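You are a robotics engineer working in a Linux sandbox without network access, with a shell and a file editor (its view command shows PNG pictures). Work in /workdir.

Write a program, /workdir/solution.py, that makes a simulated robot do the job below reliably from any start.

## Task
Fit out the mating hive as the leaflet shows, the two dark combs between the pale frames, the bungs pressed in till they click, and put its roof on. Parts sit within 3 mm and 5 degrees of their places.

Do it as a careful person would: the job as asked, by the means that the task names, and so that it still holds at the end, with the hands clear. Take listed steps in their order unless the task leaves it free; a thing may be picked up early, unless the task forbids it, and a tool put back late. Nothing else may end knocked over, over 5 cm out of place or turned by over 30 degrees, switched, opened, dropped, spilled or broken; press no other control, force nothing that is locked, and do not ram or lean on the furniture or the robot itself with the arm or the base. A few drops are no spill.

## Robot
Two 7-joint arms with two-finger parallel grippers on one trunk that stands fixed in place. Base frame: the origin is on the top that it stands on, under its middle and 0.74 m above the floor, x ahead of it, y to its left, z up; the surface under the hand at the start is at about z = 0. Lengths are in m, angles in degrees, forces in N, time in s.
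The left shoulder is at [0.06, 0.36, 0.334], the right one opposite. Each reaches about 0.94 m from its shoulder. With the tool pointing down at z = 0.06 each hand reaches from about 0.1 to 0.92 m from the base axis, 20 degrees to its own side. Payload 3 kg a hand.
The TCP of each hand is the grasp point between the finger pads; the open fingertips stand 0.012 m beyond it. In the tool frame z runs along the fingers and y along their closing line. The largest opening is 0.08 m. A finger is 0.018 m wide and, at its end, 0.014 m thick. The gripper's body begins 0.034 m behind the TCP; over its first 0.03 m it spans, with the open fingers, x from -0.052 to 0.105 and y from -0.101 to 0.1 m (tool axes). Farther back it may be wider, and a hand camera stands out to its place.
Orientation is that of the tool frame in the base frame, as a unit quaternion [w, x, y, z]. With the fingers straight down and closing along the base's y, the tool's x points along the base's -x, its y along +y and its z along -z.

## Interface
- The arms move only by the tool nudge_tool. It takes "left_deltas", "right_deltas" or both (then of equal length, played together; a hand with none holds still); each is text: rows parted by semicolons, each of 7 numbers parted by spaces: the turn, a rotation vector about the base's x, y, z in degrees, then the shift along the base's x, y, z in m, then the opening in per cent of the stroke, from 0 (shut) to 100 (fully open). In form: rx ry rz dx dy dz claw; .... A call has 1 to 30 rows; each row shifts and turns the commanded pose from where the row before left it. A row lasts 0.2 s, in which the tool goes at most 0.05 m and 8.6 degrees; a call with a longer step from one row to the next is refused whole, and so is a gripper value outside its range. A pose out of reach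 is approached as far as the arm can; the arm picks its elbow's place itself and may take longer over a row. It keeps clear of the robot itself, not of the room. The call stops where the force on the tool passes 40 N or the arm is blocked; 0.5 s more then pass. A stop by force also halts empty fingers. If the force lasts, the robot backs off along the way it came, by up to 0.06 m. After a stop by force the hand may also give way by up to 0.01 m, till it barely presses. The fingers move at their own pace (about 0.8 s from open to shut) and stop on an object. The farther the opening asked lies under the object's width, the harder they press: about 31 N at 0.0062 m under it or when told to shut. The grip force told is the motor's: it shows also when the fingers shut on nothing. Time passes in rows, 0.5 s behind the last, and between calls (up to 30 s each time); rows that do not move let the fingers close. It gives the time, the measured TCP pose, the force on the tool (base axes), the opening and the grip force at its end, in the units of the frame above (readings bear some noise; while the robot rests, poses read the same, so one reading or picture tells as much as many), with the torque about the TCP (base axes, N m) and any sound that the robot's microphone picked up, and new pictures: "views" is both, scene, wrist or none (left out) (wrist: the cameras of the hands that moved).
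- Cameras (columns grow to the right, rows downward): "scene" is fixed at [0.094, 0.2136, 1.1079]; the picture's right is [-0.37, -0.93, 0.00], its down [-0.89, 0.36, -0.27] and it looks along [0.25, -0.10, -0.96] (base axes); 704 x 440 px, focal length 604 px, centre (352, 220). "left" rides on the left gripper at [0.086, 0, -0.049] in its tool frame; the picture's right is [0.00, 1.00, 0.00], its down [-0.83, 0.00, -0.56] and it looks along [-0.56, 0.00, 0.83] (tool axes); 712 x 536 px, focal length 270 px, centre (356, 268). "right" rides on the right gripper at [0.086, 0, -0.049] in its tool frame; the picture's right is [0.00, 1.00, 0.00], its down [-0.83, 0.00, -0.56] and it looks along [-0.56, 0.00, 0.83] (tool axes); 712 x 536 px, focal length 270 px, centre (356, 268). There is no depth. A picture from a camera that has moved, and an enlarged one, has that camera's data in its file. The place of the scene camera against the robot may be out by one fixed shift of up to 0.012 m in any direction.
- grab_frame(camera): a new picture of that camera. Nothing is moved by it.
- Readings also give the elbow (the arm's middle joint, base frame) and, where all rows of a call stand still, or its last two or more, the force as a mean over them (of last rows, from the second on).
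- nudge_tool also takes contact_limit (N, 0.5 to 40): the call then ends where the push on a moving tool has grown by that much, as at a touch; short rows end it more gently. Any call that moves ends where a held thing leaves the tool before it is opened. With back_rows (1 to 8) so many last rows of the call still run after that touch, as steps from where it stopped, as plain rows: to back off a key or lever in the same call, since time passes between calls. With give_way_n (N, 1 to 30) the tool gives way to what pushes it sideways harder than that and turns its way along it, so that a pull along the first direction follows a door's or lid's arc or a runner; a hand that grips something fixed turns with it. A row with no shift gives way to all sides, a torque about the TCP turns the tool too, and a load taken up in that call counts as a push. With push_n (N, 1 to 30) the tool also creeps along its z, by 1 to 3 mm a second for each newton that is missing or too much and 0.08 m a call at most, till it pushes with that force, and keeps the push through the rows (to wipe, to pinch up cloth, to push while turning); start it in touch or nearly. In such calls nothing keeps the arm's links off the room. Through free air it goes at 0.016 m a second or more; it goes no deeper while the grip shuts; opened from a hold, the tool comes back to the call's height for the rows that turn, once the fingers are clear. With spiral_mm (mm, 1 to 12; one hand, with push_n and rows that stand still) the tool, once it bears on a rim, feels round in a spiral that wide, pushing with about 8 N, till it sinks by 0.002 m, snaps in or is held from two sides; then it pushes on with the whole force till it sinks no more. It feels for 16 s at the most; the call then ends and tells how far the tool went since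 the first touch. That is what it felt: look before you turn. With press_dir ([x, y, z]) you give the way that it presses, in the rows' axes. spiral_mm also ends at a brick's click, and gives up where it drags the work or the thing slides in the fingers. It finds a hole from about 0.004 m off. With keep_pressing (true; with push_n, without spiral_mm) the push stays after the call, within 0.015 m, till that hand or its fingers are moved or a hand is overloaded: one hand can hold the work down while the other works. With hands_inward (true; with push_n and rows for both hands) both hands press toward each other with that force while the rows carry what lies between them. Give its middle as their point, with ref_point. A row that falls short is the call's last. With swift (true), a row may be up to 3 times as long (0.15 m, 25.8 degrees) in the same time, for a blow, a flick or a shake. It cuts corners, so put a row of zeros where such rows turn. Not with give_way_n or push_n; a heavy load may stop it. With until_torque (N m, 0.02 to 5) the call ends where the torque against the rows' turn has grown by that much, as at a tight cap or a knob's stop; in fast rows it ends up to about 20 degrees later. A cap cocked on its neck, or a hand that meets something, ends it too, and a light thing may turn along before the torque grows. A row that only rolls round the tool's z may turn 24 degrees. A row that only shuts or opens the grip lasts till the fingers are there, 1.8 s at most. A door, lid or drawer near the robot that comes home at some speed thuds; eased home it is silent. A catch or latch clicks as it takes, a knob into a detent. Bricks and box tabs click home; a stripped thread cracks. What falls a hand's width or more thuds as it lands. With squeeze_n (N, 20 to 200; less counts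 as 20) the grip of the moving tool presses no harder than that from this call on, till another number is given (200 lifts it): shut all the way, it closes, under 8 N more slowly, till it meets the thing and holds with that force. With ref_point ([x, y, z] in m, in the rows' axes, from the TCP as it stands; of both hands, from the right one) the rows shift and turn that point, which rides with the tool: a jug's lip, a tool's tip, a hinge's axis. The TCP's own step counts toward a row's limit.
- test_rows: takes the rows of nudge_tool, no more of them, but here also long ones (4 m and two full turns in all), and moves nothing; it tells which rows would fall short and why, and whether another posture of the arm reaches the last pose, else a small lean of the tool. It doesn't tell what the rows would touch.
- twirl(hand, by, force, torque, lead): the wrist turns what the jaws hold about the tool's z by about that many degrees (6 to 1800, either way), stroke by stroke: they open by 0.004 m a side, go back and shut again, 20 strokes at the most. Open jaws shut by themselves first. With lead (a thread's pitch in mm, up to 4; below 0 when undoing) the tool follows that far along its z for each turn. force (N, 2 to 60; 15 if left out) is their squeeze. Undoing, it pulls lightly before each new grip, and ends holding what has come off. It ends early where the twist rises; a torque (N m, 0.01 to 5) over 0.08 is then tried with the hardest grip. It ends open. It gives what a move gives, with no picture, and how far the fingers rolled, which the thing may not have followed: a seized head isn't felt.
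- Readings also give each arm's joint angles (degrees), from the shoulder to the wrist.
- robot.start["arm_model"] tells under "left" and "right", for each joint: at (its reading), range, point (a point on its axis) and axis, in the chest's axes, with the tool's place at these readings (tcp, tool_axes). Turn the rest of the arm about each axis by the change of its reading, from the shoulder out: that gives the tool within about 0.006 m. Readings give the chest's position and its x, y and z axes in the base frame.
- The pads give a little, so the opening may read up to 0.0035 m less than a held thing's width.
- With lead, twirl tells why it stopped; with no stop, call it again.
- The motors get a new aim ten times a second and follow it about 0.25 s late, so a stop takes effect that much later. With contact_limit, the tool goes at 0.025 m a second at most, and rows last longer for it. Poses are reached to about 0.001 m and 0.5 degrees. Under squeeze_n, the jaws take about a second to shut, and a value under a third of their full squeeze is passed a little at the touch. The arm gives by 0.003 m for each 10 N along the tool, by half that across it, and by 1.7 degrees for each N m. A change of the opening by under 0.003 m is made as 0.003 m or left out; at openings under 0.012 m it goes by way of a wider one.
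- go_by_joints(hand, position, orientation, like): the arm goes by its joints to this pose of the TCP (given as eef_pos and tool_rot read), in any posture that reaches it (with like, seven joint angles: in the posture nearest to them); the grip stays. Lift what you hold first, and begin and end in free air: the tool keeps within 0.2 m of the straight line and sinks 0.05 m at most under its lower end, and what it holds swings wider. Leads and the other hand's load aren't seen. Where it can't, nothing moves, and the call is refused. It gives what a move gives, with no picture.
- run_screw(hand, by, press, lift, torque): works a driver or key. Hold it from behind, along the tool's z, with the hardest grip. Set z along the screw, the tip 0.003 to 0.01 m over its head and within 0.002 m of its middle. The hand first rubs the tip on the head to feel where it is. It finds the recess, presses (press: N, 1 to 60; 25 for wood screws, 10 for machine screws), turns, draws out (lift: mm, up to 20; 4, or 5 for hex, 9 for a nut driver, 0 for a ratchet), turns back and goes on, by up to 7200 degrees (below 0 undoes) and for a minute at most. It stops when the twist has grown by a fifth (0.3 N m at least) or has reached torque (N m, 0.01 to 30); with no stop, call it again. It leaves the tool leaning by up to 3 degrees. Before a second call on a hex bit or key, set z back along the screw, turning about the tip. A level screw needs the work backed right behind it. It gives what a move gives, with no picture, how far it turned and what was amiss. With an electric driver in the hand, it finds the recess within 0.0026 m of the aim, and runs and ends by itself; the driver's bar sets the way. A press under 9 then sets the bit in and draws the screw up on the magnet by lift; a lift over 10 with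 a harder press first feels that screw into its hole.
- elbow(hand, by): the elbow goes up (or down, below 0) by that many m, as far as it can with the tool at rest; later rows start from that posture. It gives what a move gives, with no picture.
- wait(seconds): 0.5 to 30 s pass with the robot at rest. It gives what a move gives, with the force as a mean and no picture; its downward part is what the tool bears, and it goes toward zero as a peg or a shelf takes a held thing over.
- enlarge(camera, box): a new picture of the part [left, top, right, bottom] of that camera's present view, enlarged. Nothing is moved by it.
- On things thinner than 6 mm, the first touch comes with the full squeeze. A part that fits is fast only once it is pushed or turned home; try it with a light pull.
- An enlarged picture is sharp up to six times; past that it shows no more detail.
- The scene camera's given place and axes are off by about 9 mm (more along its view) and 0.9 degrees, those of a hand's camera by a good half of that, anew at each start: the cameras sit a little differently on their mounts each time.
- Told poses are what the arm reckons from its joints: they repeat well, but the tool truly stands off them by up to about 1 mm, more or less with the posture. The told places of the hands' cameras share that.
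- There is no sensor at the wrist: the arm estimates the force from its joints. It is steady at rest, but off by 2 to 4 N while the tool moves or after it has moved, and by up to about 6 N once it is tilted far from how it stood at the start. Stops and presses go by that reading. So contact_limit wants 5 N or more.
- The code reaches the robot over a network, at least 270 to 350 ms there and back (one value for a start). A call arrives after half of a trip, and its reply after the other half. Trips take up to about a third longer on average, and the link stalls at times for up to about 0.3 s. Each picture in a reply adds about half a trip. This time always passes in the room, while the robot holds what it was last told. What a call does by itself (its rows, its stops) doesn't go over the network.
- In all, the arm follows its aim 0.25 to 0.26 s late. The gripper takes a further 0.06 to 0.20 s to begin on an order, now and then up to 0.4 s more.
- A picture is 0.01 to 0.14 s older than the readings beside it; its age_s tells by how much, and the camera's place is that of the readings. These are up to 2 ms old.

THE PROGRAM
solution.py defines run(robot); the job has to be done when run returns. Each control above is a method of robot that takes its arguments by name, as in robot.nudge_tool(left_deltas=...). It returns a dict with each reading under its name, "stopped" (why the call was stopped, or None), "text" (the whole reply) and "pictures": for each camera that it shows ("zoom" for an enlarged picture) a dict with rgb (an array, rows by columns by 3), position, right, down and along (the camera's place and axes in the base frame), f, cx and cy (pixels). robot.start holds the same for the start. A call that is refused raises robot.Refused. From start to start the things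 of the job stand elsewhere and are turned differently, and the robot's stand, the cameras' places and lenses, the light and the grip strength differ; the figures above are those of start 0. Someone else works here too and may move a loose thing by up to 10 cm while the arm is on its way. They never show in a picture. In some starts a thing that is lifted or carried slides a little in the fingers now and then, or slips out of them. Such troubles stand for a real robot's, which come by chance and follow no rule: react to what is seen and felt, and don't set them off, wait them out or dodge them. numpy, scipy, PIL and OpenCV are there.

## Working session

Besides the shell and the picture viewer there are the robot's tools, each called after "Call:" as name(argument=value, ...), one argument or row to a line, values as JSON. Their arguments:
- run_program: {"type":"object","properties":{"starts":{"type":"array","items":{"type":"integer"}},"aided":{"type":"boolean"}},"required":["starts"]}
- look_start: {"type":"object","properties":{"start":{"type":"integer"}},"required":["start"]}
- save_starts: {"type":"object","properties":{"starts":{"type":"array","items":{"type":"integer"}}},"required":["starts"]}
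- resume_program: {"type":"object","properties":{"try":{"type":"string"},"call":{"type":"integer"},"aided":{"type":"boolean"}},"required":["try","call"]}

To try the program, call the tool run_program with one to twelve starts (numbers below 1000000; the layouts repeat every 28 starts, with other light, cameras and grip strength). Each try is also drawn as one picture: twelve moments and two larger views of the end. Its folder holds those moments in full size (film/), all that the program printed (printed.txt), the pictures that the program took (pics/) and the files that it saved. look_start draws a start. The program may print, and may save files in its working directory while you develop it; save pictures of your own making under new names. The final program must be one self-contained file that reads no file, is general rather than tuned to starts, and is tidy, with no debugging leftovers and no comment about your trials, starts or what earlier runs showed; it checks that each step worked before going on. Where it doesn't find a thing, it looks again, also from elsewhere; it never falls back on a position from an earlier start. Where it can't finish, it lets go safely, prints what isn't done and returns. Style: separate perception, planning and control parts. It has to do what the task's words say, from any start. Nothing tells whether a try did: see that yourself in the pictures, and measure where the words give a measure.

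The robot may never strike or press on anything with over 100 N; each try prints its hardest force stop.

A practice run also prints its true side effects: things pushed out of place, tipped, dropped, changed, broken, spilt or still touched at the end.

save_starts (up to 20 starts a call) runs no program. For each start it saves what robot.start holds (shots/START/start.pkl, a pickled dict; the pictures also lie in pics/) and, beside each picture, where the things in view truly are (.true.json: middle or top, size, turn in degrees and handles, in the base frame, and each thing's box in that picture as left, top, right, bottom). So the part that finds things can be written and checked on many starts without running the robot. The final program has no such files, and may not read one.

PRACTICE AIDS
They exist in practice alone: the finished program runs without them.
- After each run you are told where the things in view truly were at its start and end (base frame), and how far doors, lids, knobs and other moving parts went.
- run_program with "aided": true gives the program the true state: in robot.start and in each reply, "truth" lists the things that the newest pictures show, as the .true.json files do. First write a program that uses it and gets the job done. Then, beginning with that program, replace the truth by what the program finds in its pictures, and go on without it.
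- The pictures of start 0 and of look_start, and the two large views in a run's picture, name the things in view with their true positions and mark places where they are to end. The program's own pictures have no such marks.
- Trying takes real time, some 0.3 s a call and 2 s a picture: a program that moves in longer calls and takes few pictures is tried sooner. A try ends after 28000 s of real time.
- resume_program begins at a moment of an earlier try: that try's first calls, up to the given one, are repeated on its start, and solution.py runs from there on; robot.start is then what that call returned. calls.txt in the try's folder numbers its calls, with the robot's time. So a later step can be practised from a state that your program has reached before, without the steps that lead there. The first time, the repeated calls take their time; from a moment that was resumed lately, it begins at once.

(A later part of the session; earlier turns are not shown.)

```bash
cd /workdir; sed -n 1,380p src/f_planner.py
```

```text
@dataclass
class Grasp:
    hold: Hold
    tool: np.ndarray  # the tool's pose in the thing's frame
    cost: float

    @property
    def opening(self):
        return (self.hold.width + self.hold.spare) * MM


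@dataclass
class Stroke:
    """A way of the tool, in straight legs, between a thing and free air."""
    way: list  # the tool's poses from the contact to the entry
    path: np.ndarray  # the postures along it
    rest: np.ndarray  # the other arm's posture meanwhile
    cost: float

    @property
    def contact(self):
        return self.way[0]

    @property
    def entry(self):
        return self.way[-1]


@dataclass
class Meeting:
    """The other hand takes a thing over."""
    hand: object
    grasp: Grasp
    arrive: Stroke = None
    leave: Stroke = None


@dataclass
class Slide:
    """One hand presses on a thing and moves it over the table."""
    hand: object
    stroke: Stroke
    cost: float
    opening: float
    motions: list = ()  # from the thing's pose to where it is to be after each leg


@dataclass
class Berth:
    """A place at a wall for a plate that lies flat. Both frames stand on the table, with x across the plate."""
    wall: Thing
    foot: np.ndarray  # at the wall
    edge: np.ndarray  # at the middle of the plate's edge that is to lie there
    depth: float
    width: float

    THICKNESS = 6 * MM

    @property
    def swing(self):
        return wrap(heading(self.foot[:, 0]) - heading(self.edge[:, 0]))

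    @property
    def corner(self):
        """Where on the edge the corner lies that meets the wall first."""
        return -np.copysign(self.width / 2, self.swing)

    def docking(self, standoff):
        """The motions that bring that corner to the wall and swing the plate round it."""
        pivot = self.foot @ shift(standoff, self.corner)
        return [pivot @ turn("z", -angle) @ shift(y=-self.corner) @ inverse(self.edge)
                for angle in np.linspace(self.swing, 0, 2 + int(abs(self.swing) / 8))]

    def hinge(self, angle):
        """The edge's frame once the plate has been tipped up by an angle."""
        return self.foot @ shift(self.THICKNESS * np.sin(np.radians(angle))) @ turn("y", -angle)

    def arc(self, attitude, squeeze=0.0):
        """The tool's poses while its fingertips raise the far edge, which holds on to them if it is squeezed."""
        poses = []
        for angle in np.r_[0:20:1.0, 20:91:2.5]:
            inward, shorter = squeeze * np.interp(angle, (0, 50), (0, 2)), squeeze * np.interp(angle, (35, 65), (0, 1))
            tips = apply(self.hinge(angle), [self.depth - shorter, 0, 1.2 * MM])
            poses.append(shift(*tips + (9 * MM - inward) * self.foot[:3, 0] + fingertip_reach(0) * Z) @ attitude)
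        return poses


@dataclass
class Tipping:
    """One hand tips a plate up against a wall."""
    hand: object
    stroke: Stroke
    cost: float
    berth: Berth


@dataclass
class Transfer:
    """One hand takes a thing and sets it down at a target."""
    hand: object
    grasp: Grasp
    cost: float
    final: bool = True  # whether the target is the part's seat
    pick: Stroke = None  # None if the hand has it already
    meeting: Meeting = None
    place: Stroke = None
    target: np.ndarray = None

    @property
    def fitter(self):
        """The hand that sets the thing down."""
        return self.meeting.hand if self.meeting else self.hand


def tool_down(position, yaw, tilt=0.0):
    """The fingers down; a tilt above 0 lifts the camera's side."""
    return shift(*position) @ turn("z", yaw) @ turn("y", 180 + tilt)


def tool_for_view(mount, target, yaw, pitch, distance):
    """The tool pose that aims its camera at a point, pitched from straight down toward the yaw."""
    tool = tool_down((0, 0, 0), yaw, np.degrees(np.arccos(mount[2, 2])) - pitch)
    return shift(*(target - apply(tool @ mount, [0, 0, distance]))) @ tool


def fingertip_reach(tilt):
    """How far the lowest corner of tilted fingers lies under the TCP."""
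    return (12 * np.cos(np.radians(tilt)) + 9 * np.sin(np.radians(abs(tilt)))) * MM


def grasps(holds, pose, ground=Scene.TABLE):
    """The ways to pinch a thing from above, where the closing line isn't too steep, as deep as the ground allows."""
    for hold in holds:
        closing, point = pose[:3, :3] @ hold.axis, apply(pose, np.array(hold.point) * MM)
        down = unit(closing[2] * closing - Z)
        fingers = Boxes.join([finger_boxes((hold.width + hold.spare) * MM), finger_boxes(hold.width * MM)])
        for flip, tilt in itertools.product(hold.flips, hold.tilts) if abs(closing[2]) < 0.75 else ():
            tool = shift(*point - fingertip_reach(tilt) * down) @ from_axes(flip * closing, down) @ turn("y", tilt)
            lack = 0.7 * MM - fingers.at(shift(*hold.depth * MM * down) @ tool).clearance(ground, 0.7 * MM)
            depth = hold.depth * MM - lack / -down[2]
            if depth > MM:
                yield Grasp(hold, inverse(pose) @ shift(*depth * down) @ tool,
                            hold.cost + (tilt / 22) ** 2 + (tilt < 0) * 0.3)


def landing(thing, pad, attitude, opening):
    """The tool's pose once its lowest fingertips have come down on a thing over a point of it, or None."""
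    fingers = finger_boxes(opening)
    tips = fingers.at(attitude).corners()
    tool = shift(*apply(thing.pose, pad) - tips[tips[:, 2] < tips[:, 2].min() + MM].mean(0) + 0.1 * Z) @ attitude
    for _ in range(12):
        room = fingers.at(tool).clearance(thing.boxes)
        tool = raised(tool, -room)
        if room < 0.2 * MM:
            return tool if PALM.at(tool).clearance(thing.boxes) > 6 * MM else None
    return None


def release_height(part, grasp):
    """How far over its seat the fingers have to let a part go."""
    tips = finger_boxes(grasp.opening).at(part.seat @ grasp.tool).corners()[:, 2].min()
    return max(part.finger_floor * MM - tips, 0.0)


def sphere_gap(boxes, centres, radii):
    distances = boxes.distance(centres.reshape(-1, 3)).reshape(centres.shape[:-1])
    return (distances - radii).min()


def shortest_path(nodes, passable):
    """The indices of the shortest chain of postures from the first to the second, or None."""
    queue, settled = [(0.0, [0])], set()
    while queue:
        _, path = heapq.heappop(queue)
        here = path[-1]
        if here in settled or here and not passable(path[-2], here):
            continue
        if here == 1:
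            return path
        settled.add(here)
        for onward in set(range(len(nodes))) - settled:
            length = np.abs(np.diff(nodes[path + [onward, 1]], axis=0)).max(1).sum()
            heapq.heappush(queue, (length + 30 * len(path), path + [onward]))
    return None


class Planner:
    """Finds postures, ways and grasps that keep clear of the things and of the robot itself."""

    CARRY_HEIGHT = 0.27
    EASY = 7.0  # the cost of a transfer up to which no detour is sought
    LEANS = (((0, 0), (25, 0)), ((-25, 0), (45, 0), (0, 25), (0, -25), (30, 30), (30, -30)))  # tilts and rolls

    def __init__(self, scene, hands):
        self.scene, self.hands = scene, hands
        self.random = np.random.default_rng(0)
        self.failures = []  # hands and contacts of the strokes that went wrong in the present step
        self.endings = {}  # for a part, the ways to seat it after a hand-over

    def other(self, hand):
        return next(other for other in self.hands if other is not hand)

    # ----- clearance

    def gaps(self, hand, postures, body, obstacles, rest, meeting=False):
        """The least gap of an arm to the things, and that of it and its hand to the robot."""
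        other = self.other(hand)
        mine, theirs = hand.arm.spheres(postures), other.arm.spheres(rest)
        my_hand = body.along(hand.arm.tool(postures))
        their_hand = (PALM if meeting else other.body).at(other.arm.tool(rest))
        radii, limb, trunk = Arm.RADII, Arm.LIMB, Arm.TRUNK
        between = np.linalg.norm(mine[:, :, None] - theirs, axis=3) - radii[:, None] - radii
        own = min(sphere_gap(body, apply(inverse(tool), centres[trunk]), radii[trunk])
                  for tool, centres in zip(hand.arm.tool(postures), mine))
        return np.array([sphere_gap(obstacles, mine[:, limb], radii[limb]),
                         min(sphere_gap(their_hand, mine[:, limb], radii[limb]), between.min(), own,
                             sphere_gap(my_hand, theirs, radii), my_hand.clearance(their_hand))])

    def stroke(self, hand, way, opening, obstacles, partner=None):
        """The easiest postures for a way of the tool, given from the contact back to the entry, or None.

        Where the hands meet, partner is the other arm's posture.
        """
        poses = way[:1] + [pose for a, b in zip(way, way[1:]) for pose in line(a, b, step=0.025)]
        fingers = finger_boxes(opening).along(poses).clearance(obstacles)
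        palm = PALM.along(poses).clearance(obstacles)
        first = hand.arm.easy_postures(way[0]) if fingers > 0 and palm > 2 * MM else []
        if not len(first):
            return None
        paths = hand.arm.follow(first, poses)
        strains = hand.arm.strain(paths).max(1) + np.maximum(np.ptp(paths, axis=1).max(1) - 40, 0) / 15
        tightness = 3 * np.exp(-palm / 0.005) + np.exp(-fingers / 0.002)
        tightness += 1.5 * sum(who is hand and close(failed, way[0], 0.04, 20) for who, failed in self.failures)
        meeting = partner is not None
        rests = [partner] if meeting else (self.rest(self.other(hand)), self.rest(self.other(hand), way[0]))
        best = None
        for index in np.argsort(strains)[:(strains < Arm.STRAIN_LIMIT).sum()]:
            for effort, rest in enumerate(rests):
                cost = strains[index] + tightness + effort
                if best is None or cost + 0.4 < best.cost:
                    room = self.gaps(hand, paths[index], hand_boxes(opening), obstacles, rest, meeting)
                    cost += 4 * np.exp(-room.min() / 0.012)
                    if room.min() > 5 * MM and (best is None or cost < best.cost):
                        best = Stroke(way, paths[index], rest, cost)
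        return best

    # ----- ways through free air

    def rest(self, hand, work=None):
        """A posture in which an idle arm is out of the way; with work, its shoulder turns its slim side there."""
        side, shoulder = hand.side, hand.arm.shoulder
        offset = [0.32, side * max(side * (self.scene.centre[1] - shoulder[1]) + 0.45, 0.0), 0.08]
        if work is None:
            return hand.arm.easy_postures(tool_down(shoulder + offset, heading(offset)))[0]
        inward = np.clip(-0.65 * side * heading(work[:3, 3] - shoulder), -10, 60)
        return np.array([inward, -20, -inward - max(abs(heading(offset)), 35), 115, 0, 80, 0])

    def posture(self, hand, tools):
        """The easiest clear posture for any of several tool poses, and that pose."""
        obstacles, rest = self.scene.obstacles([hand.load]), self.other(hand).joints
        options = [(hand.arm.strain(joints) + np.abs(joints - hand.joints).max() / 150, joints, tool)
                   for tool in tools if hand.body.at(tool).clearance(obstacles) >= 0.025
                   for joints in hand.arm.easy_postures(tool, 3)]
        for _, joints, tool in sorted(options, key=lambda option: option[0]):
            if self.gaps(hand, joints[None], hand.body, obstacles, rest).min() > 0.025:
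                return joints, tool
        raise Trouble(f"the {hand.name} arm has no clear posture there")

    def viewpoint(self, hand, target, yaws, pitches, distances):
        """The easiest posture and tool pose among some ways of looking at a point."""
        return self.posture(hand, [tool_for_view(hand.mount, np.array(target), *way)
                                   for way in itertools.product(yaws, pitches, distances)])

    def leg_gaps(self, hand, start, end, obstacles, pits):
        """The least gaps to the things and to the robot on the straight way in joint space."""
        postures = np.linspace(start, end, 3 + int(np.abs(end - start).max() / 4))
        tools = hand.arm.tool(postures)
        places = tools[:, :3, 3]
        if (np.linalg.norm(places - np.linspace(places[0], places[-1], len(places)), axis=1).max() > 0.16
                or places[:, 2].min() < min(places[0, 2], places[-1, 2]) - 0.035
                or any(pit.distance(hand.load_middles(tools)).min() < 0 for pit in pits)):
            return -np.ones(2)
        room = hand.body.along(tools).clearance(obstacles)
        if room < -0.02:
            return -np.ones(2)
        return np.minimum(self.gaps(hand, postures, hand.body, obstacles, self.other(hand).joints), [room, 1])

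    def vias(self, hand, ends, pits):
        """Postures to pass through: first some beside the ends and round the pits, then batches of random ones."""
        tools, beside = hand.arm.tool(ends), []
        corners = np.vstack([np.zeros((0, 3))] + [pit.grown(0.035).corners()[::2] for pit in pits])
        corners[:, 2] = tools[:, 2, 3].max()
        for end, tool in zip(ends, tools):
            offsets = [(0, 0, 0.08), (0, 0, 0.18), (0.1, 0, 0.1), (-0.1, 0, 0.1), (0, 0.15, 0.02), (0, -0.15, 0.02),
                       (0, 0.15, 0.12), (0, -0.15, 0.12), (0.05, 0.1, 0.05), (0.05, -0.1, 0.05), *corners - tool[:3, 3]]
            beside += [hand.arm.follow(end[None], line(tool, shift(*by) @ tool, step=0.05))[0, -1] for by in offsets]
        yield beside + [ends.mean(0)] + ([] if self.scene.centre is None else [self.rest(hand)])
        for _ in range(1 if pits else 3):
            shares = np.clip(self.random.uniform(-0.5, 1.5, (40, 1)), 0, 1)
            scatter = self.random.uniform(5, 25, (40, 1)) * self.random.standard_normal((40, 7))
            yield ends[0] + shares * (ends[1] - ends[0]) + scatter

    def route_round(self, hand, goal, pits):
        """Postures by which an arm gets to a goal while its load keeps off some pits, or None."""
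        obstacles, nodes = self.scene.obstacles([hand.load]), [np.array(hand.joints), goal]

        @lru_cache(None)
        def room(one, two):
            return self.leg_gaps(hand, nodes[one], nodes[two], obstacles, pits)

        def passable(one, two):
            tightest = np.minimum(room(one, one), room(two, two))
            return (room(one, two) >= np.minimum(0.023, tightest - 0.2 * np.abs(tightest) - 0.5 * MM)).all()

        if room(1, 1).min() < MM:
            return None
        if passable(0, 1):
            return [goal]
        for vias in self.vias(hand, np.array(nodes), pits):
            nodes += [via for via in vias if hand.arm.strain(via) < 1.5 * Arm.STRAIN_LIMIT
                      and self.leg_gaps(hand, via, via, obstacles, pits).min() > 0.015]
            path = shortest_path(np.array(nodes), passable)
            if path:
                return [nodes[index] for index in path[1:]]
        return None

    def route(self, hand, goal):
        """Postures by which an arm gets to a goal; a load goes round the open hive where it can."""
        ends = hand.arm.tool(np.array([hand.joints, goal]))
        pits = [pit for pit in (self.scene.pits(hand.load) if hand.load else [])
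                if pit.distance(hand.load_middles(ends)).min() > 0]
        route = pits and self.route_round(hand, goal, pits) or self.route_round(hand, goal, [])
        if not route:
            raise OutOfReach(f"the {hand.name} arm has no clear way")
        return route

    # ----- taking and setting down

    def lifts(self, way, least_rise):
        """A way led on to the height for carrying or, with a penalty, less high: the robot may be in its own way."""
        rises = max(self.CARRY_HEIGHT - way[-1][2, 3], least_rise), least_rise
        return [(penalty, way + [raised(way[-1], rise)]) for penalty, rise in zip((0, 2), rises)]

    def ways_to_seat(self, part, grasp, seat):
        """Ways with penalties. A part that may sink comes in along the hive, lined up with it; the gate before it."""
        drop, hive = release_height(part, grasp), self.scene.hive.pose
        way = [raised(seat @ grasp.tool, height) for height in (drop, part.stops[0] * MM)]
        runs = np.array([-1, 1]) * (HIVE.extent[1][1] + part.shape.extent[1][1] + 0.035) - part.seat[1, 3]
        legs = [(3 * (abs(run) - 0.08), (0, run, 0)) for run in runs] * part.may_sink
        if part.standoff:
            way.append(shift(*0.01 * Z - part.standoff * MM * hive[:3, 0]) @ way[-1])
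            legs += [(penalty + 0.7, leg + 0.035 * Z) for penalty, leg in legs] + [(0.7, (-0.04, 0, 0.05))]
            above, level = self.lifts(way, 0.01)[:1], [(0, way)]
        else:
            above = level = self.lifts(way, max(HIVE_RIM + 20 - part.seat[2, 3] / MM - part.stops[0], 20) * MM)
        return ([(penalty + 2.5 * part.may_sink, way) for penalty, way in above]
                + [(penalty + extra, way + [shift(*hive[:3, :3] @ leg) @ way[-1]])
                   for penalty, way in level for extra, leg in legs])

    def easiest(self, hand, ways, opening, obstacles):
        """The easiest stroke on any of some ways with penalties, or None."""
        best = None
        for penalty, way in sorted(ways, key=lambda entry: entry[0]):
            stroke = None if best and best.cost < penalty + 3 else self.stroke(hand, way, opening, obstacles)
            if stroke and (best is None or stroke.cost + penalty < best.cost):
                best = replace(stroke, cost=stroke.cost + penalty)
        return best

    def pick(self, hand, thing, grasp):
        """The stroke to a grasp: the fingers come from above or, under an overhang, along themselves."""
        contact, own = thing.pose @ grasp.tool, thing.shape.screens.at(thing.pose)
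        shut, obstacles = finger_boxes((grasp.hold.width + 2) * MM).at(contact), self.scene.obstacles([thing])
        if shut.clearance(Boxes.join([own, obstacles])) < 0 or PALM.at(contact).clearance(thing.boxes) < 3 * MM:
            return None
        for back in (unit(Z - contact[2, 1] * contact[:3, 1]), -contact[:3, 2]):
            way = [contact, shift(*0.045 * back) @ contact]
            if hand_boxes(grasp.opening).along(line(*way, step=0.009)).clearance(own) > 0:
                return self.easiest(hand, self.lifts(way, 0.075), grasp.opening, obstacles)
        return None
```

```bash
cd /workdir; sed -n 381,730p src/f_planner.py
```

```text
    def way_off(self, hand):
        """The stroke that takes a new load away: straight up where the way back would drag it into a thing."""
        way, obstacles = hand.stroke.way, self.scene.obstacles(table=False)
        upward = [way[0], raised(way[0], (way[-1] - way[0])[2, 3])]
        back, up = (hand.body.along(line(*option[:2], step=0.01)).clearance(obstacles) for option in (way, upward))
        return replace(hand.stroke, way=upward) if back < min(up - 3 * MM, 0) else hand.stroke

    def openers(self, thing, final=True):
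        """Transfers that so far have only a hand and a grasp."""
        ground = Scene.TABLE if thing.shape.is_at_rest(thing.pose) else self.scene.solids([thing])
        return [Transfer(hand, grasp, grasp.cost, final) for grasp in grasps(thing.holds, thing.pose, ground)
                for hand in self.hands]

    def with_picks(self, thing, plans):
        """Those of some transfers whose hands can take the thing, the easiest first."""
        strokes = [(plan, self.pick(plan.hand, thing, plan.grasp)) for plan in plans]
        return sorted((replace(plan, pick=stroke, cost=plan.cost + stroke.cost) for plan, stroke in strokes if stroke),
                      key=lambda plan: plan.cost)

    def with_place(self, thing, plan, targets):
        """A transfer led on to the easiest of some targets, or None."""
        obstacles, options = self.scene.obstacles([thing]), []
        for target in targets:
            contact = target @ plan.grasp.tool
            lack = max(MM - finger_boxes(plan.grasp.opening).at(contact).corners()[:, 2].min(), 0)
            if contact[2, 2] < (-0.6 if plan.final else 0.1) and lack < 0.012:
                target, contact = raised(target, lack), raised(contact, lack)
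                ways = self.ways_to_seat(thing, plan.grasp, target) if plan.final else self.lifts([contact], 0.1)
                load = thing.shape.boxes.at(inverse(plan.grasp.tool))
                ways = [(penalty, way) for penalty, way in ways if load.at(way[-1]).clearance(obstacles) > 5 * MM
                        and (len(way) < 4 or load.along(line(*way[-2:])).clearance(obstacles) > 5 * MM)]
                place = self.easiest(plan.hand, ways, (plan.grasp.hold.width + 1) * MM, obstacles)
                options += [replace(plan, place=place, target=target, cost=plan.cost + place.cost)] if place else []
        return min(options, key=lambda option: option.cost, default=None)

    def complete(self, thing, plans, targets):
        """The best of some transfers, given easiest first, that can go on to one of the targets, or None."""
        best = None
        for plan in plans:
            if best and plan.cost + 1 > best.cost:
                break
            best = min(filter(None, (best, self.with_place(thing, plan, targets))), key=lambda p: p.cost, default=None)
        return best

    def to_seat(self, part):
        """The easiest way to bring a part from where it is, maybe in a hand, to its seat, or None."""
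        held = [Transfer(hand, hand.grasp, 0.0) for hand in self.hands if hand.load is part]
        plans = held or self.openers(part)
        fitting = [plan for plan in plans if plan.grasp.hold.fits and (part.seat @ plan.grasp.tool)[2, 2] < -0.6]
        direct = self.complete(part, fitting if held else self.with_picks(part, fitting), self.scene.seats(part))
        if direct or part.upright:
            return direct
        plans = self.with_hand_overs(part, plans, (2 if held else 8) * MM)
        for plan in (plans if held else self.with_picks(part, plans))[:6]:
            meeting = self.meeting(part, plan.hand, plan.grasp, plan.meeting.grasp)
            if meeting:
                return replace(plan, meeting=meeting)
        return None

    # ----- a part that lies on its side, as the gate does, is lifted by one hand and taken over by the other

    def takers(self, part):
        """The easiest transfers by which each hand can seat a part that it has been given."""
        if part not in self.endings:
            seats, self.endings[part] = self.scene.seats(part), []
            fitting = [grasp for grasp in grasps(part.holds, seats[0]) if grasp.hold.fits and grasp.cost < 3.8]
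            for hand in self.hands:
                ends = filter(None, (self.with_place(part, Transfer(hand, g, g.cost), seats[:1]) for g in fitting))
                for end, seat in itertools.product(sorted(ends, key=lambda end: end.cost)[:48 // len(seats)], seats):
                    grasp = replace(end.grasp, tool=inverse(seat) @ seats[0] @ end.grasp.tool)
                    self.endings[part].append(replace(end, grasp=grasp, target=seat))
        return self.endings[part]

    def with_hand_overs(self, part, plans, least_gap):
        """Those of some transfers that leave room for the other hand to take the part and go on to the seat."""
        takers = [(end, hand_boxes(end.grasp.opening).at(end.grasp.tool)) for end in self.takers(part)]
        results = []
        for plan in plans:
            giver = hand_boxes(plan.grasp.opening).at(plan.grasp.tool)
            rooms = [(giver.clearance(taker), end) for end, taker in takers if end.hand is not plan.hand]
            options = [(0.5 * end.cost + 3 * np.exp(-room / 0.008), end) for room, end in rooms if room > least_gap]
            if options:
                cost, end = min(options, key=lambda option: option[0])
                results.append(replace(plan, place=end.place, target=end.target, cost=plan.cost + cost,
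                                       meeting=Meeting(end.hand, end.grasp)))
        return results

    def meeting_poses(self, part, given, taken, side):
        """Poses of a part in free air, with penalties, in which each hand comes from its own side."""
        pits, places = Boxes.join(self.scene.pits(part)), []
        for x, y in itertools.product((0.36, 0.43, 0.5, 0.57), np.arange(-0.28, 0.3, 0.07)):
            room = max(pits.distance(np.array([[x, y, 0.32]]))[0], 0)
            places.append((3 * np.exp(-room / 0.03) + 4 * np.hypot(x - 0.45, y), shift(x, y, 0.32)))
        across, up = unit(given.tool[:3, 2] - taken.tool[:3, 2]), -given.tool[:3, 2] - taken.tool[:3, 2]
        opposed = np.linalg.norm(up) < 0.7
        up = unit(np.cross(across, taken.tool[:3, 1]) if opposed else up)
        local = inverse(shift(*part.shape.middle) @ from_axes(across, up))
        turns = itertools.product(range(0, 360, 45) if opposed else (0, 30, -30), (0, 15, -15), (0, -30, 30))
        turns = [turn("z", swing + 90 - 90 * side) @ turn("x", lean) @ turn("y", roll) for roll, lean, swing in turns]
        places = sorted(places, key=lambda entry: entry[0])[:4] + [(3, shift(0.45, 0, 0.32))]
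        return [(penalty, place @ spin @ local) for penalty, place in places for spin in turns]

    def meeting(self, part, giver, given, taken):
        """Where and how the two hands meet."""
        taker, obstacles, best, least = self.other(giver), self.scene.obstacles([part]), None, np.inf
        for penalty, pose in self.meeting_poses(part, given, taken, taker.side):
            if least < penalty + 3:
                break
            give, take = pose @ given.tool, pose @ taken.tool
            held = giver.arm.easy_postures(give, 1)
            arrive = len(held) and self.stroke(taker, [take, take @ shift(z=-0.08)], taken.opening, obstacles, held[0])
            leave = arrive and self.stroke(giver, [give, give @ shift(z=-0.08)], given.opening, obstacles, arrive.path[0])
            if leave and penalty + arrive.cost + leave.cost < least:
                best, least = Meeting(taker, taken, arrive, leave), penalty + arrive.cost + leave.cost
        return best

    # ----- making room

    def next_move(self, part):
        """The thing to move next for fitting a part, and the way: straight to the seat if that is easy enough."""
        self.endings = {}
        direct = self.to_seat(part)
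        if part.pose is None:
            moves = []
        elif direct is None:
            moves = self.ways_out(part)
        else:
            moves = self.detours(part, direct.cost)
        move = next((move for move in moves if move[1]), (part, direct))
        if move[1] is None:
            raise DeadEnd(f"there is no way to take the {part.name} to its seat")
        return move

    def detours(self, part, cost):
        """Things with plans, which may be None, that spare a hard way to the seat or one that keeps going wrong."""
        if len(self.failures) >= 4 and not part.upright:
            self.failures = []
            yield part, self.draw_out(part)
        if cost > self.EASY:
            limit = min(cost - 2, self.EASY + 1.5)
            detour = self.slide(part, limit) or part.upright and self.relay(part, part, limit)
            yield part, detour if detour and detour.cost < cost else None

    def ways_out(self, part):
        """Things with plans, which may be None, for when a part can't go to its seat from where it lies."""
        yield part, self.stand_up(part) or self.slide(part, np.inf) or self.relay(part, part, np.inf)
        for thing in self.neighbours(part):
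            yield thing, self.helps(part, thing, None) and self.relay(thing, part, np.inf) or None
        yield part, self.draw_out(part)

    def neighbours(self, part):
        """The other parts that stand on the table or have fallen near a part, the nearest first."""
        loose = [other for other in self.scene.known([part])
                 if other.lays and (other.pose[2, 3] < 4 * MM or not other.upright)]
        gaps = [(other.boxes.clearance(part.boxes, 0.15), other) for other in loose]
        return [other for distance, other in sorted(gaps, key=lambda entry: entry[0]) if distance < 0.12]

    def helps(self, part, moved, spot):
        """Whether a part can be taken, or slid free, once another thing stands at a spot."""
        with moved.imagined_at(spot):
            return bool(self.to_seat(part) or self.stand_up(part) or self.slide(part, np.inf))

    def outreach(self, point):
        """How far a place lies from the nearer arm's foot."""
        return min(np.linalg.norm((point - hand.arm.shoulder)[:2]) for hand in self.hands)

    def remoteness(self, point):
        """A cost for places that lie too near to an arm's foot or too far from both."""
        return 30 * max(0.3 - self.outreach(point), 0) + 10 * max(self.outreach(point) - 0.62, 0)

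    def glide_test(self, part):
        """A test for poses of a part: on the table, and no nearer to any thing than is safe or than the part now is."""
        sets = [thing.boxes for thing in self.scene.known([part])] + [self.scene.obstacles(self.scene.things, False)]
        limits = [(boxes, min(part.boxes.clearance(boxes) - 1.5 * MM, 6 * MM)) for boxes in sets]
        return lambda poses: (abs(poses[-1][1, 3] - self.scene.centre[1]) < 0.6
                              and all(part.shape.boxes.along(poses).clearance(boxes) > least for boxes, least in limits))

    def free_motions(self, part, longest):
        """The straight ways over the table that are free for a part, each with a cost."""
        clear = self.glide_test(part)
        for way in range(0, 360, 15):
            reached = part.pose
            for distance in (0.03, 0.05, 0.075, 0.1, 0.14, 0.19, 0.25, 0.32):
                motion = shift(*distance * turn("z", way)[:3, 0])
                if distance > longest or not clear(line(reached, motion @ part.pose, 0.01)):
                    break
                reached = motion @ part.pose
                yield 8 * distance + self.remoteness(apply(motion, part.middle)), motion

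    def motions_to_picks(self, part, plans, limit):
        """Motions after which one of some transfers can begin at a cost under a limit, the best first."""
        plans = sorted(plans, key=lambda plan: plan.cost)[:60]
        obstacles, options, rated = self.scene.obstacles([part], table=False), [], []
        for effort, motion in self.free_motions(part, 0.33):
            end = motion @ part.pose
            rooms = [hand_boxes(plan.grasp.opening).at(end @ plan.grasp.tool).clearance(obstacles) for plan in plans]
            roomy = sorted(((plan.cost + 10 * np.exp(-room / 0.01), plan) for room, plan in zip(rooms, plans)
                            if room > 7 * MM), key=lambda entry: entry[0])
            options += [(effort + roomy[0][0], effort, motion, [plan for _, plan in roomy[:8]])] if roomy else []
        for _, effort, motion, plans in sorted(options, key=lambda option: option[0])[:40]:
            with part.imagined_at(motion @ part.pose):
                rated += [(effort + plan.cost, motion) for plan in self.with_picks(part, plans)[:1] if plan.cost < limit]
        return [motion for _, motion in sorted(rated, key=lambda entry: entry[0])[:12]]

    def slide(self, part, limit):
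        """A way to slide a low part to where bringing it to its seat costs less than the limit, or None."""
        presses = self.presses(part, part.pads) if part.boxes.corners()[:, 2].max() < 0.07 else []
        if not presses:
            return None
        plans = self.openers(part)
        plans = (filter(None, (self.with_place(part, plan, self.scene.seats(part)) for plan in plans)) if part.upright
                 else self.with_hand_overs(part, plans, 12 * MM))
        slides = (self.press_and_slide(part, presses, [motion]) for motion in self.motions_to_picks(part, plans, limit))
        return next(filter(None, slides), None)

    def draw_out(self, part):
        """A way to slide a part to where a hand can take it or, failing that, further into the open; or None."""
        presses, obstacles = self.presses(part, part.pads), self.scene.obstacles([part], table=False)
        if not presses:
            return None

        def crowding(motion):
            return 8 * np.exp(-max(part.boxes.at(motion).clearance(obstacles, 0.15), 0) / 0.05)

        leans, present = self.scene.leans(part), crowding(np.eye(4)) + self.remoteness(part.middle)
        rated = [(effort + crowding(motion), motion) for effort, motion in self.free_motions(part, 0.12 if leans else 0.33)]
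        motions = [] if leans else self.motions_to_picks(part, self.openers(part), np.inf)
        motions += [motion for cost, motion in sorted(rated, key=lambda entry: entry[0])[:30] if cost < present - 0.3]
        return next(filter(None, (self.press_and_slide(part, presses, [motion]) for motion in motions)), None)

    def presses(self, part, pads):
        """The easiest ways to set the fingertips on a part; leaning far, or with one finger, only if there are few."""
        obstacles, slides = self.scene.obstacles([part]), []
        for leans in self.LEANS:
            ways = itertools.product(enumerate(pads), range(0, 360, 30), leans) if len(slides) < 8 else ()
            for (rank, pad), yaw, (tilt, roll) in ways:
                attitude, opening = tool_down((0, 0, 0), yaw, tilt) @ turn("x", roll), 0.08 * bool(roll)
                contact = landing(part, np.array(pad) * MM, attitude, opening)
                for hand in self.hands if contact is not None else ():
                    stroke = self.stroke(hand, [raised(contact, rise) for rise in (0, 0.045, 0.12)], opening, obstacles)
                    penalty = 0.6 * min(rank, 1) + np.hypot(tilt, roll) / 20
                    slides += [Slide(hand, stroke, stroke.cost + penalty, opening)] if stroke else []
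        return sorted(slides, key=lambda slide: slide.cost)[:16]

    def press_and_slide(self, part, presses, motions):
        """The easiest of some presses that can go on through motions, or None. A part that leans may sink meanwhile."""
        obstacles, slides = self.scene.obstacles([part]), []
        for press in presses:
            way = press.stroke.way
            fall = np.clip(way[0][2, 3] - 0.037, 0, 0.03) * self.scene.leans(part)
            legs = [raised(motion @ way[0], -fall) for motion in motions[::-1]]
            stroke = self.stroke(press.hand, [motions[-1] @ way[-1], *legs, *way], press.opening, obstacles)
            if stroke:
                slides.append(replace(press, stroke=replace(stroke, way=way), cost=stroke.cost + press.cost, motions=motions))
        return min(slides, key=lambda slide: slide.cost, default=None)

    # ----- the excluder can't be pinched where it lies flat: it is slid to a wall and tipped up against it

    def berths(self, part):
        """The berths to which a flat plate can glide, the nearest first."""
        sizes, clear, rated = np.ptp(part.shape.extent, axis=0)[[0, 2]], self.glide_test(part), []
        for (wall, foot, half), quarter in itertools.product(self.scene.walls(), range(4)):
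            depth, width = np.roll(sizes, quarter)
            edge = shift(*part.middle[:2]) @ turn("z", heading(part.pose[:, 0]) + 90 * quarter) @ shift(-depth / 2)
            for along in [(inverse(foot) @ edge)[1, 3], *np.linspace(0.025 - half, half - 0.025, 9)]:
                berth = Berth(wall, foot @ shift(y=along), edge, depth, width)
                way = [motion @ part.pose for motion in [np.eye(4), *berth.docking(7 * MM)]]
                if (abs(along) < half - 0.015 and abs(berth.swing) < 55
                        and clear([pose for a, b in zip(way, way[1:]) for pose in line(a, b, 0.01)])):
                    distance = np.linalg.norm((berth.foot - edge)[:3, 3])
                    rated.append((10 * distance + abs(berth.swing) / 30 + (depth > width) * (distance > 0.01), berth))
        return [berth for _, berth in sorted(rated, key=lambda entry: entry[0])]

    def tipping(self, part, berth):
        """The easiest way to tip a plate up from a berth, or None."""
        obstacles, options = self.scene.obstacles([part]), []
        for hand, half_turn in itertools.product(self.hands, (0, 180)):
            arc = berth.arc(tool_down((0, 0, 0), heading(berth.foot[:, 0]) + half_turn))
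            way = [shift(*9 * MM * berth.foot[:3, 0] + rise * Z) @ arc[0] for rise in (0, 0.045, 0.12)]
            stroke = self.stroke(hand, [raised(arc[-1], 0.07), *arc[::-4], *way], 0.0, obstacles)
            options += [Tipping(hand, replace(stroke, way=way), stroke.cost, berth)] if stroke else []
        return min(options, key=lambda option: option.cost, default=None)

    def stand_up(self, part):
        """The next move toward standing a flat plate up where a hand can take it, or None."""
        presses = {}
        for berth in self.berths(part)[:60] if self.scene.lies_flat(part) else ():
            with part.imagined_at(part.shape.right_way_up(berth.hinge(90) @ inverse(berth.edge) @ part.pose)):
                free = part.boxes.clearance(self.scene.obstacles([part, berth.wall], table=False)) > 4 * MM
                tipping = free and self.tipping(part, berth)
                if not tipping or not self.to_seat(part):
                    continue
            if close(berth.foot, berth.edge, 6 * MM, 3):
                return tipping
            spots = [(along * berth.depth, -across * berth.corner, 0) for along, across in ((0.5, 0.6), (0.8, 0.6))]
            pads = tuple(map(tuple, np.rint(apply(inverse(part.pose) @ berth.edge, spots) / MM)))
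            presses[pads] = presses[pads] if pads in presses else self.presses(part, pads)
            slide = self.press_and_slide(part, presses[pads], berth.docking(-2 * MM))
            if slide:
                return slide
        return None

    # ----- setting a thing aside

    def free_spots(self, thing, lay, hand, near):
        """Pairs of opposite poses in which a hand can lay a thing on the table to be taken up again, the best first."""
        obstacles, front = self.scene.obstacles([thing], table=False), apply(self.scene.hive.pose, [-0.1, 0, 0])
        tall = Boxes.join(other.boxes for other in self.scene.known([thing]) if other.shape is not BUNG)
        lay, spots = shift(*-apply(lay, thing.shape.middle)[:2]) @ lay, []
        for x, y, yaw in itertools.product(np.arange(0.2, 0.68, 0.04), np.arange(-0.56, 0.6, 0.04), (0, 90)):
            point = np.array([x, self.scene.centre[1] + y, 0])
            pair = [shift(*point) @ turn("z", yaw + half) @ lay for half in (0, 180)]
            boxes, outreach = thing.shape.boxes.at(pair[0]), self.outreach(point)
            if (outreach > 0.24 and 0.24 < np.linalg.norm((point - hand.arm.shoulder)[:2]) < 0.76
                    and np.linalg.norm(point - front) > 0.22 and boxes.clearance(obstacles) > 0.02):
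                spots.append((3 * np.exp(-boxes.clearance(tall, 0.1) / 0.04) + 12 * max(0.34 - outreach, 0)
                              + np.linalg.norm(point - near) + abs(point[1]) * (lay[2, 2] < 0.9), pair))
        return [pair for _, pair in sorted(spots, key=lambda entry: entry[0])]

    def relay(self, moved, part, limit):
        """A way to set a thing down on a free spot from which it can be fitted, and which frees a part; or None."""
        for lay in moved.lays:
            plans = [plan for plan in self.openers(moved, final=False)
                     if (lay @ plan.grasp.tool)[2, 2] < 0.1 and abs((lay @ plan.grasp.tool)[2, 1]) < 0.5]
            picks, tries = self.with_picks(moved, plans), 8
            for pair in self.free_spots(moved, lay, picks[0].hand, moved.middle)[:30] if picks else ():
                plan = tries > 0 and self.complete(moved, picks[:16], pair)
                if plan:
                    with moved.imagined_at(plan.target):
                        onward = self.to_seat(moved)
                    tries -= not moved.upright
                    if onward and onward.cost < min(limit, self.EASY + 1.5 + 3 * bool(onward.meeting)):
                        if moved is part or self.helps(part, moved, plan.target):
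                            return plan
                        tries -= 3
        return None

    def putting_back(self, hand):
        """A way to set a held thing down: where it lay, on a free spot, or at the worst as it hangs from the fingers."""
        thing, plan = hand.load, Transfer(hand, hand.grasp, 0.0, final=False)
        hanging = tool_down(hand.tool[:3, 3], 0) @ inverse(hand.grasp.tool)
        hanging = raised(hanging, -thing.shape.boxes.at(hanging).corners()[:, 2].min())
        spots = (pair for lay in [*thing.lays, hanging] for pair in self.free_spots(thing, lay, hand, hanging[:3, 3])[:12])
        for targets in itertools.chain([[hand.origin]] * (hand.origin is not None), spots):
            result = self.with_place(thing, plan, targets)
            if result:
                return result
        raise DeadEnd(f"there is no way to put the {thing.name} back")
```

```bash
cd /workdir; cat src/g_control.py
```

```text
# =====================================================================================
# Control
# =====================================================================================

class Link:
    """The robot's interface and its latest reply."""

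    def __init__(self, robot):
        self.robot, self.reply = robot, robot.start
        self.clicks = 0

    def call(self, control, **arguments):
        try:
            reply = getattr(self.robot, control)(**arguments)
        except self.robot.Refused as refusal:
            raise OutOfReach(f"{control} was refused: {refusal}") from None
        self.clicks += any(sound in str(reply.get("heard")) for sound in ("click", "snap"))
        self.reply = {**self.reply, **reply}
        return self.reply


class Hand:
    """One arm with its gripper and camera."""

    STROKE = 0.08

    def __init__(self, link, name):
        self.link, self.name = link, name
        self.arm = Arm(link.reply["arm_model"][name], np.array(link.reply["chest position"]))
        self.side = np.sign(self.arm.shoulder[1])
        self.camera, self.mount = Camera(), inverse(self.tool) @ camera_pose(link.reply["pictures"][name])
        self.aim, self.opening = self.tool, self.STROKE
        self.load = self.grasp = self.origin = None  # what it holds, how, and where that lay
        self.stroke = None  # the straight way that the tool is on

    def _reading(self, name):
        return np.array(self.link.reply[f"{self.name}_{name}"])

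    @property
    def tool(self):
        pose = shift(*self._reading("eef_pos"))
        pose[:3, :3] = Rotation.from_quat(np.roll(self._reading("tool_rot"), -1)).as_matrix()
        return pose

    @property
    def joints(self):
        return self._reading("joint angles")

    @property
    def width(self):
        return float(self._reading("grip_width"))

    @property
    def force(self):
        return self._reading("force")

    @property
    def body(self):
        """The hand and what it holds, in the tool frame."""
        held = [self.load.shape.boxes.at(inverse(self.grasp.tool))] if self.load else []
        return Boxes.join([hand_boxes(self.width)] + held)

    @property
    def load_pose(self):
        return self.tool @ inverse(self.grasp.tool)

    def load_middles(self, tools):
        """Where the middle of the load is at several poses of the tool."""
        return tools[:, :3] @ inverse(self.grasp.tool) @ np.r_[self.load.shape.middle, 1]

    @property
    def holds_on(self):
        return self.width > MM and abs(self.width - self.grasp.hold.width * MM + MM) < 4 * MM

    def go(self, posture, tool=None):
        """Go to a posture by the joints; in two halves if the robot finds no way for the whole."""
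        try:
            self._go(posture, tool)
        except OutOfReach:
            self._go((self.joints + posture) / 2)
            self._go(posture, tool)

    def _go(self, posture, tool=None):
        tool = self.arm.tool(posture) if tool is None else tool
        reply = self.link.call("go_by_joints", hand=self.name, position=tool[:3, 3].tolist(), like=posture.tolist(),
                               orientation=np.roll(Rotation.from_matrix(tool[:3, :3]).as_quat(), 1).tolist())
        arrived = not reply["stopped"] and gap(tool, self.tool)[0] < 0.01
        self.aim = tool if arrived else self.tool
        self.check_load()
        if not arrived:
            raise Trouble(f"the {self.name} arm didn't arrive: {reply['stopped']}")

    def play(self, poses, **options):
        """Move through poses, one a row. Returns why it stopped early, or None."""
        for first in range(0, len(poses), 30):
            way = [self.aim] + poses[first:first + 30]
            rows = [(*rotation_between(a, b), *(b - a)[:3, 3], 100 * self.opening / self.STROKE)
                    for a, b in zip(way, way[1:])]
            text = "; ".join(" ".join(f"{value:.6f}" for value in row) for row in rows)
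            reply = self.link.call("nudge_tool", **{f"{self.name}_deltas": text}, views="none", **options)
            self.aim = way[-1]
            if reply["stopped"] or "out of reach" in reply["text"]:
                fine = [pose for a, b in zip(way, way[1:]) for pose in line(a, b, step=0.25 * MM)]
                self.aim = min(fine, key=lambda pose: np.linalg.norm((pose - self.tool)[:3, 3]))
            self.check_load()
            if reply["stopped"] and "blocked" not in reply["stopped"]:
                return reply["stopped"]
            if reply["stopped"] or "out of reach" in reply["text"]:
                raise OutOfReach(f"the {self.name} hand can't reach its aim")
        return None

    def move(self, pose, step=0.03):
        """Move straight through free air."""
        reason = self.play(line(self.aim, pose, step, angle=6.0))
        if reason:
            raise Trouble(f"the {self.name} hand was stopped: {reason}")
        if gap(self.aim, self.tool)[0] > 1.5 * MM:
            self.aim = self.tool

    def feel(self, poses, force=6.0, step=0.004):
        """Move slowly through poses. Returns whether a touch ended the move."""
        way = [self.aim] + poses
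        reason = self.play([pose for a, b in zip(way, way[1:]) for pose in line(a, b, step, 2.0)], contact_limit=force)
        return reason is not None

    def rub(self, poses, depth, press):
        """Feel down by up to a depth, press on a little, and go through poses at that height. Returns whether it did."""
        if not self.feel([raised(self.aim, -depth)], 5.0, 0.7 * MM):
            return False
        pressed = raised(self.aim, -press)
        way = line(self.aim, pressed, 0.6 * MM) + [raised(pose, (pressed - pose)[2, 3]) for pose in poses]
        return not self.play(way + [raised(way[-1], press + MM)], contact_limit=22.0)

    def spiral(self, width, force):
        """Press down and feel round until the load sinks into a hole."""
        self.play([self.aim], push_n=force, spiral_mm=width / MM, press_dir=[0, 0, -1])
        self.aim = self.tool

    def trimmed(self, pose):
        """The aim that brings the tool to a pose, given how far it now lags its aim."""
        aim = pose.copy()
        aim[:3, :3] = self.aim[:3, :3] @ self.tool[:3, :3].T @ pose[:3, :3]
        return shift(*(self.aim - self.tool)[:3, 3]) @ aim

    def set_opening(self, opening):
        self.opening = float(np.clip(opening, 0.0, self.STROKE))
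        self.play([self.aim])

    def grip(self, thing, grasp):
        self.set_opening(0.0)
        self.grasp = grasp
        if not self.holds_on or self.width > (grasp.hold.width + 1.8) * MM:
            self.set_opening(grasp.opening)
            raise Trouble(f"the {self.name} hand missed the {thing.name}")
        self.load, self.origin, thing.pose = thing, thing.pose, None

    def let_go(self, spare=None):
        self.load = None
        self.set_opening(self.grasp.opening if spare is None else self.grasp.hold.width * MM + spare)

    def check_load(self):
        if self.load and not self.holds_on:
            thing = self.load
            thing.lost_at = self.load_middles(self.tool[None])[0]
            self.let_go()
            raise Slip(f"the {thing.name} slipped out of the {self.name} hand")

    def look(self, other):
        """A picture by this hand's camera."""
        picture = self.link.call("grab_frame", camera=self.name)["pictures"][self.name]
        return View(picture, self.camera, self._screens(other))

    def _screens(self, other):
        """The parts of the robot that can be in this camera's way."""
        own = Boxes.join([finger_boxes(self.width).grown(MM), Boxes.of([(-33, 26, -105, 105, -125, -34)])]).at(self.tool)
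        centres = np.vstack([self.arm.spheres(self.joints)[Arm.TRUNK], other.arm.spheres(other.joints)])
        radii = np.r_[Arm.RADII[Arm.TRUNK], Arm.RADII]
        links = Boxes(centres, np.tile(np.eye(3), (len(radii), 1, 1)), np.outer(radii, np.ones(3)))
        return Boxes.join([own, links, hand_boxes(other.width).at(other.tool), Scene.POST, Scene.FEET])
```

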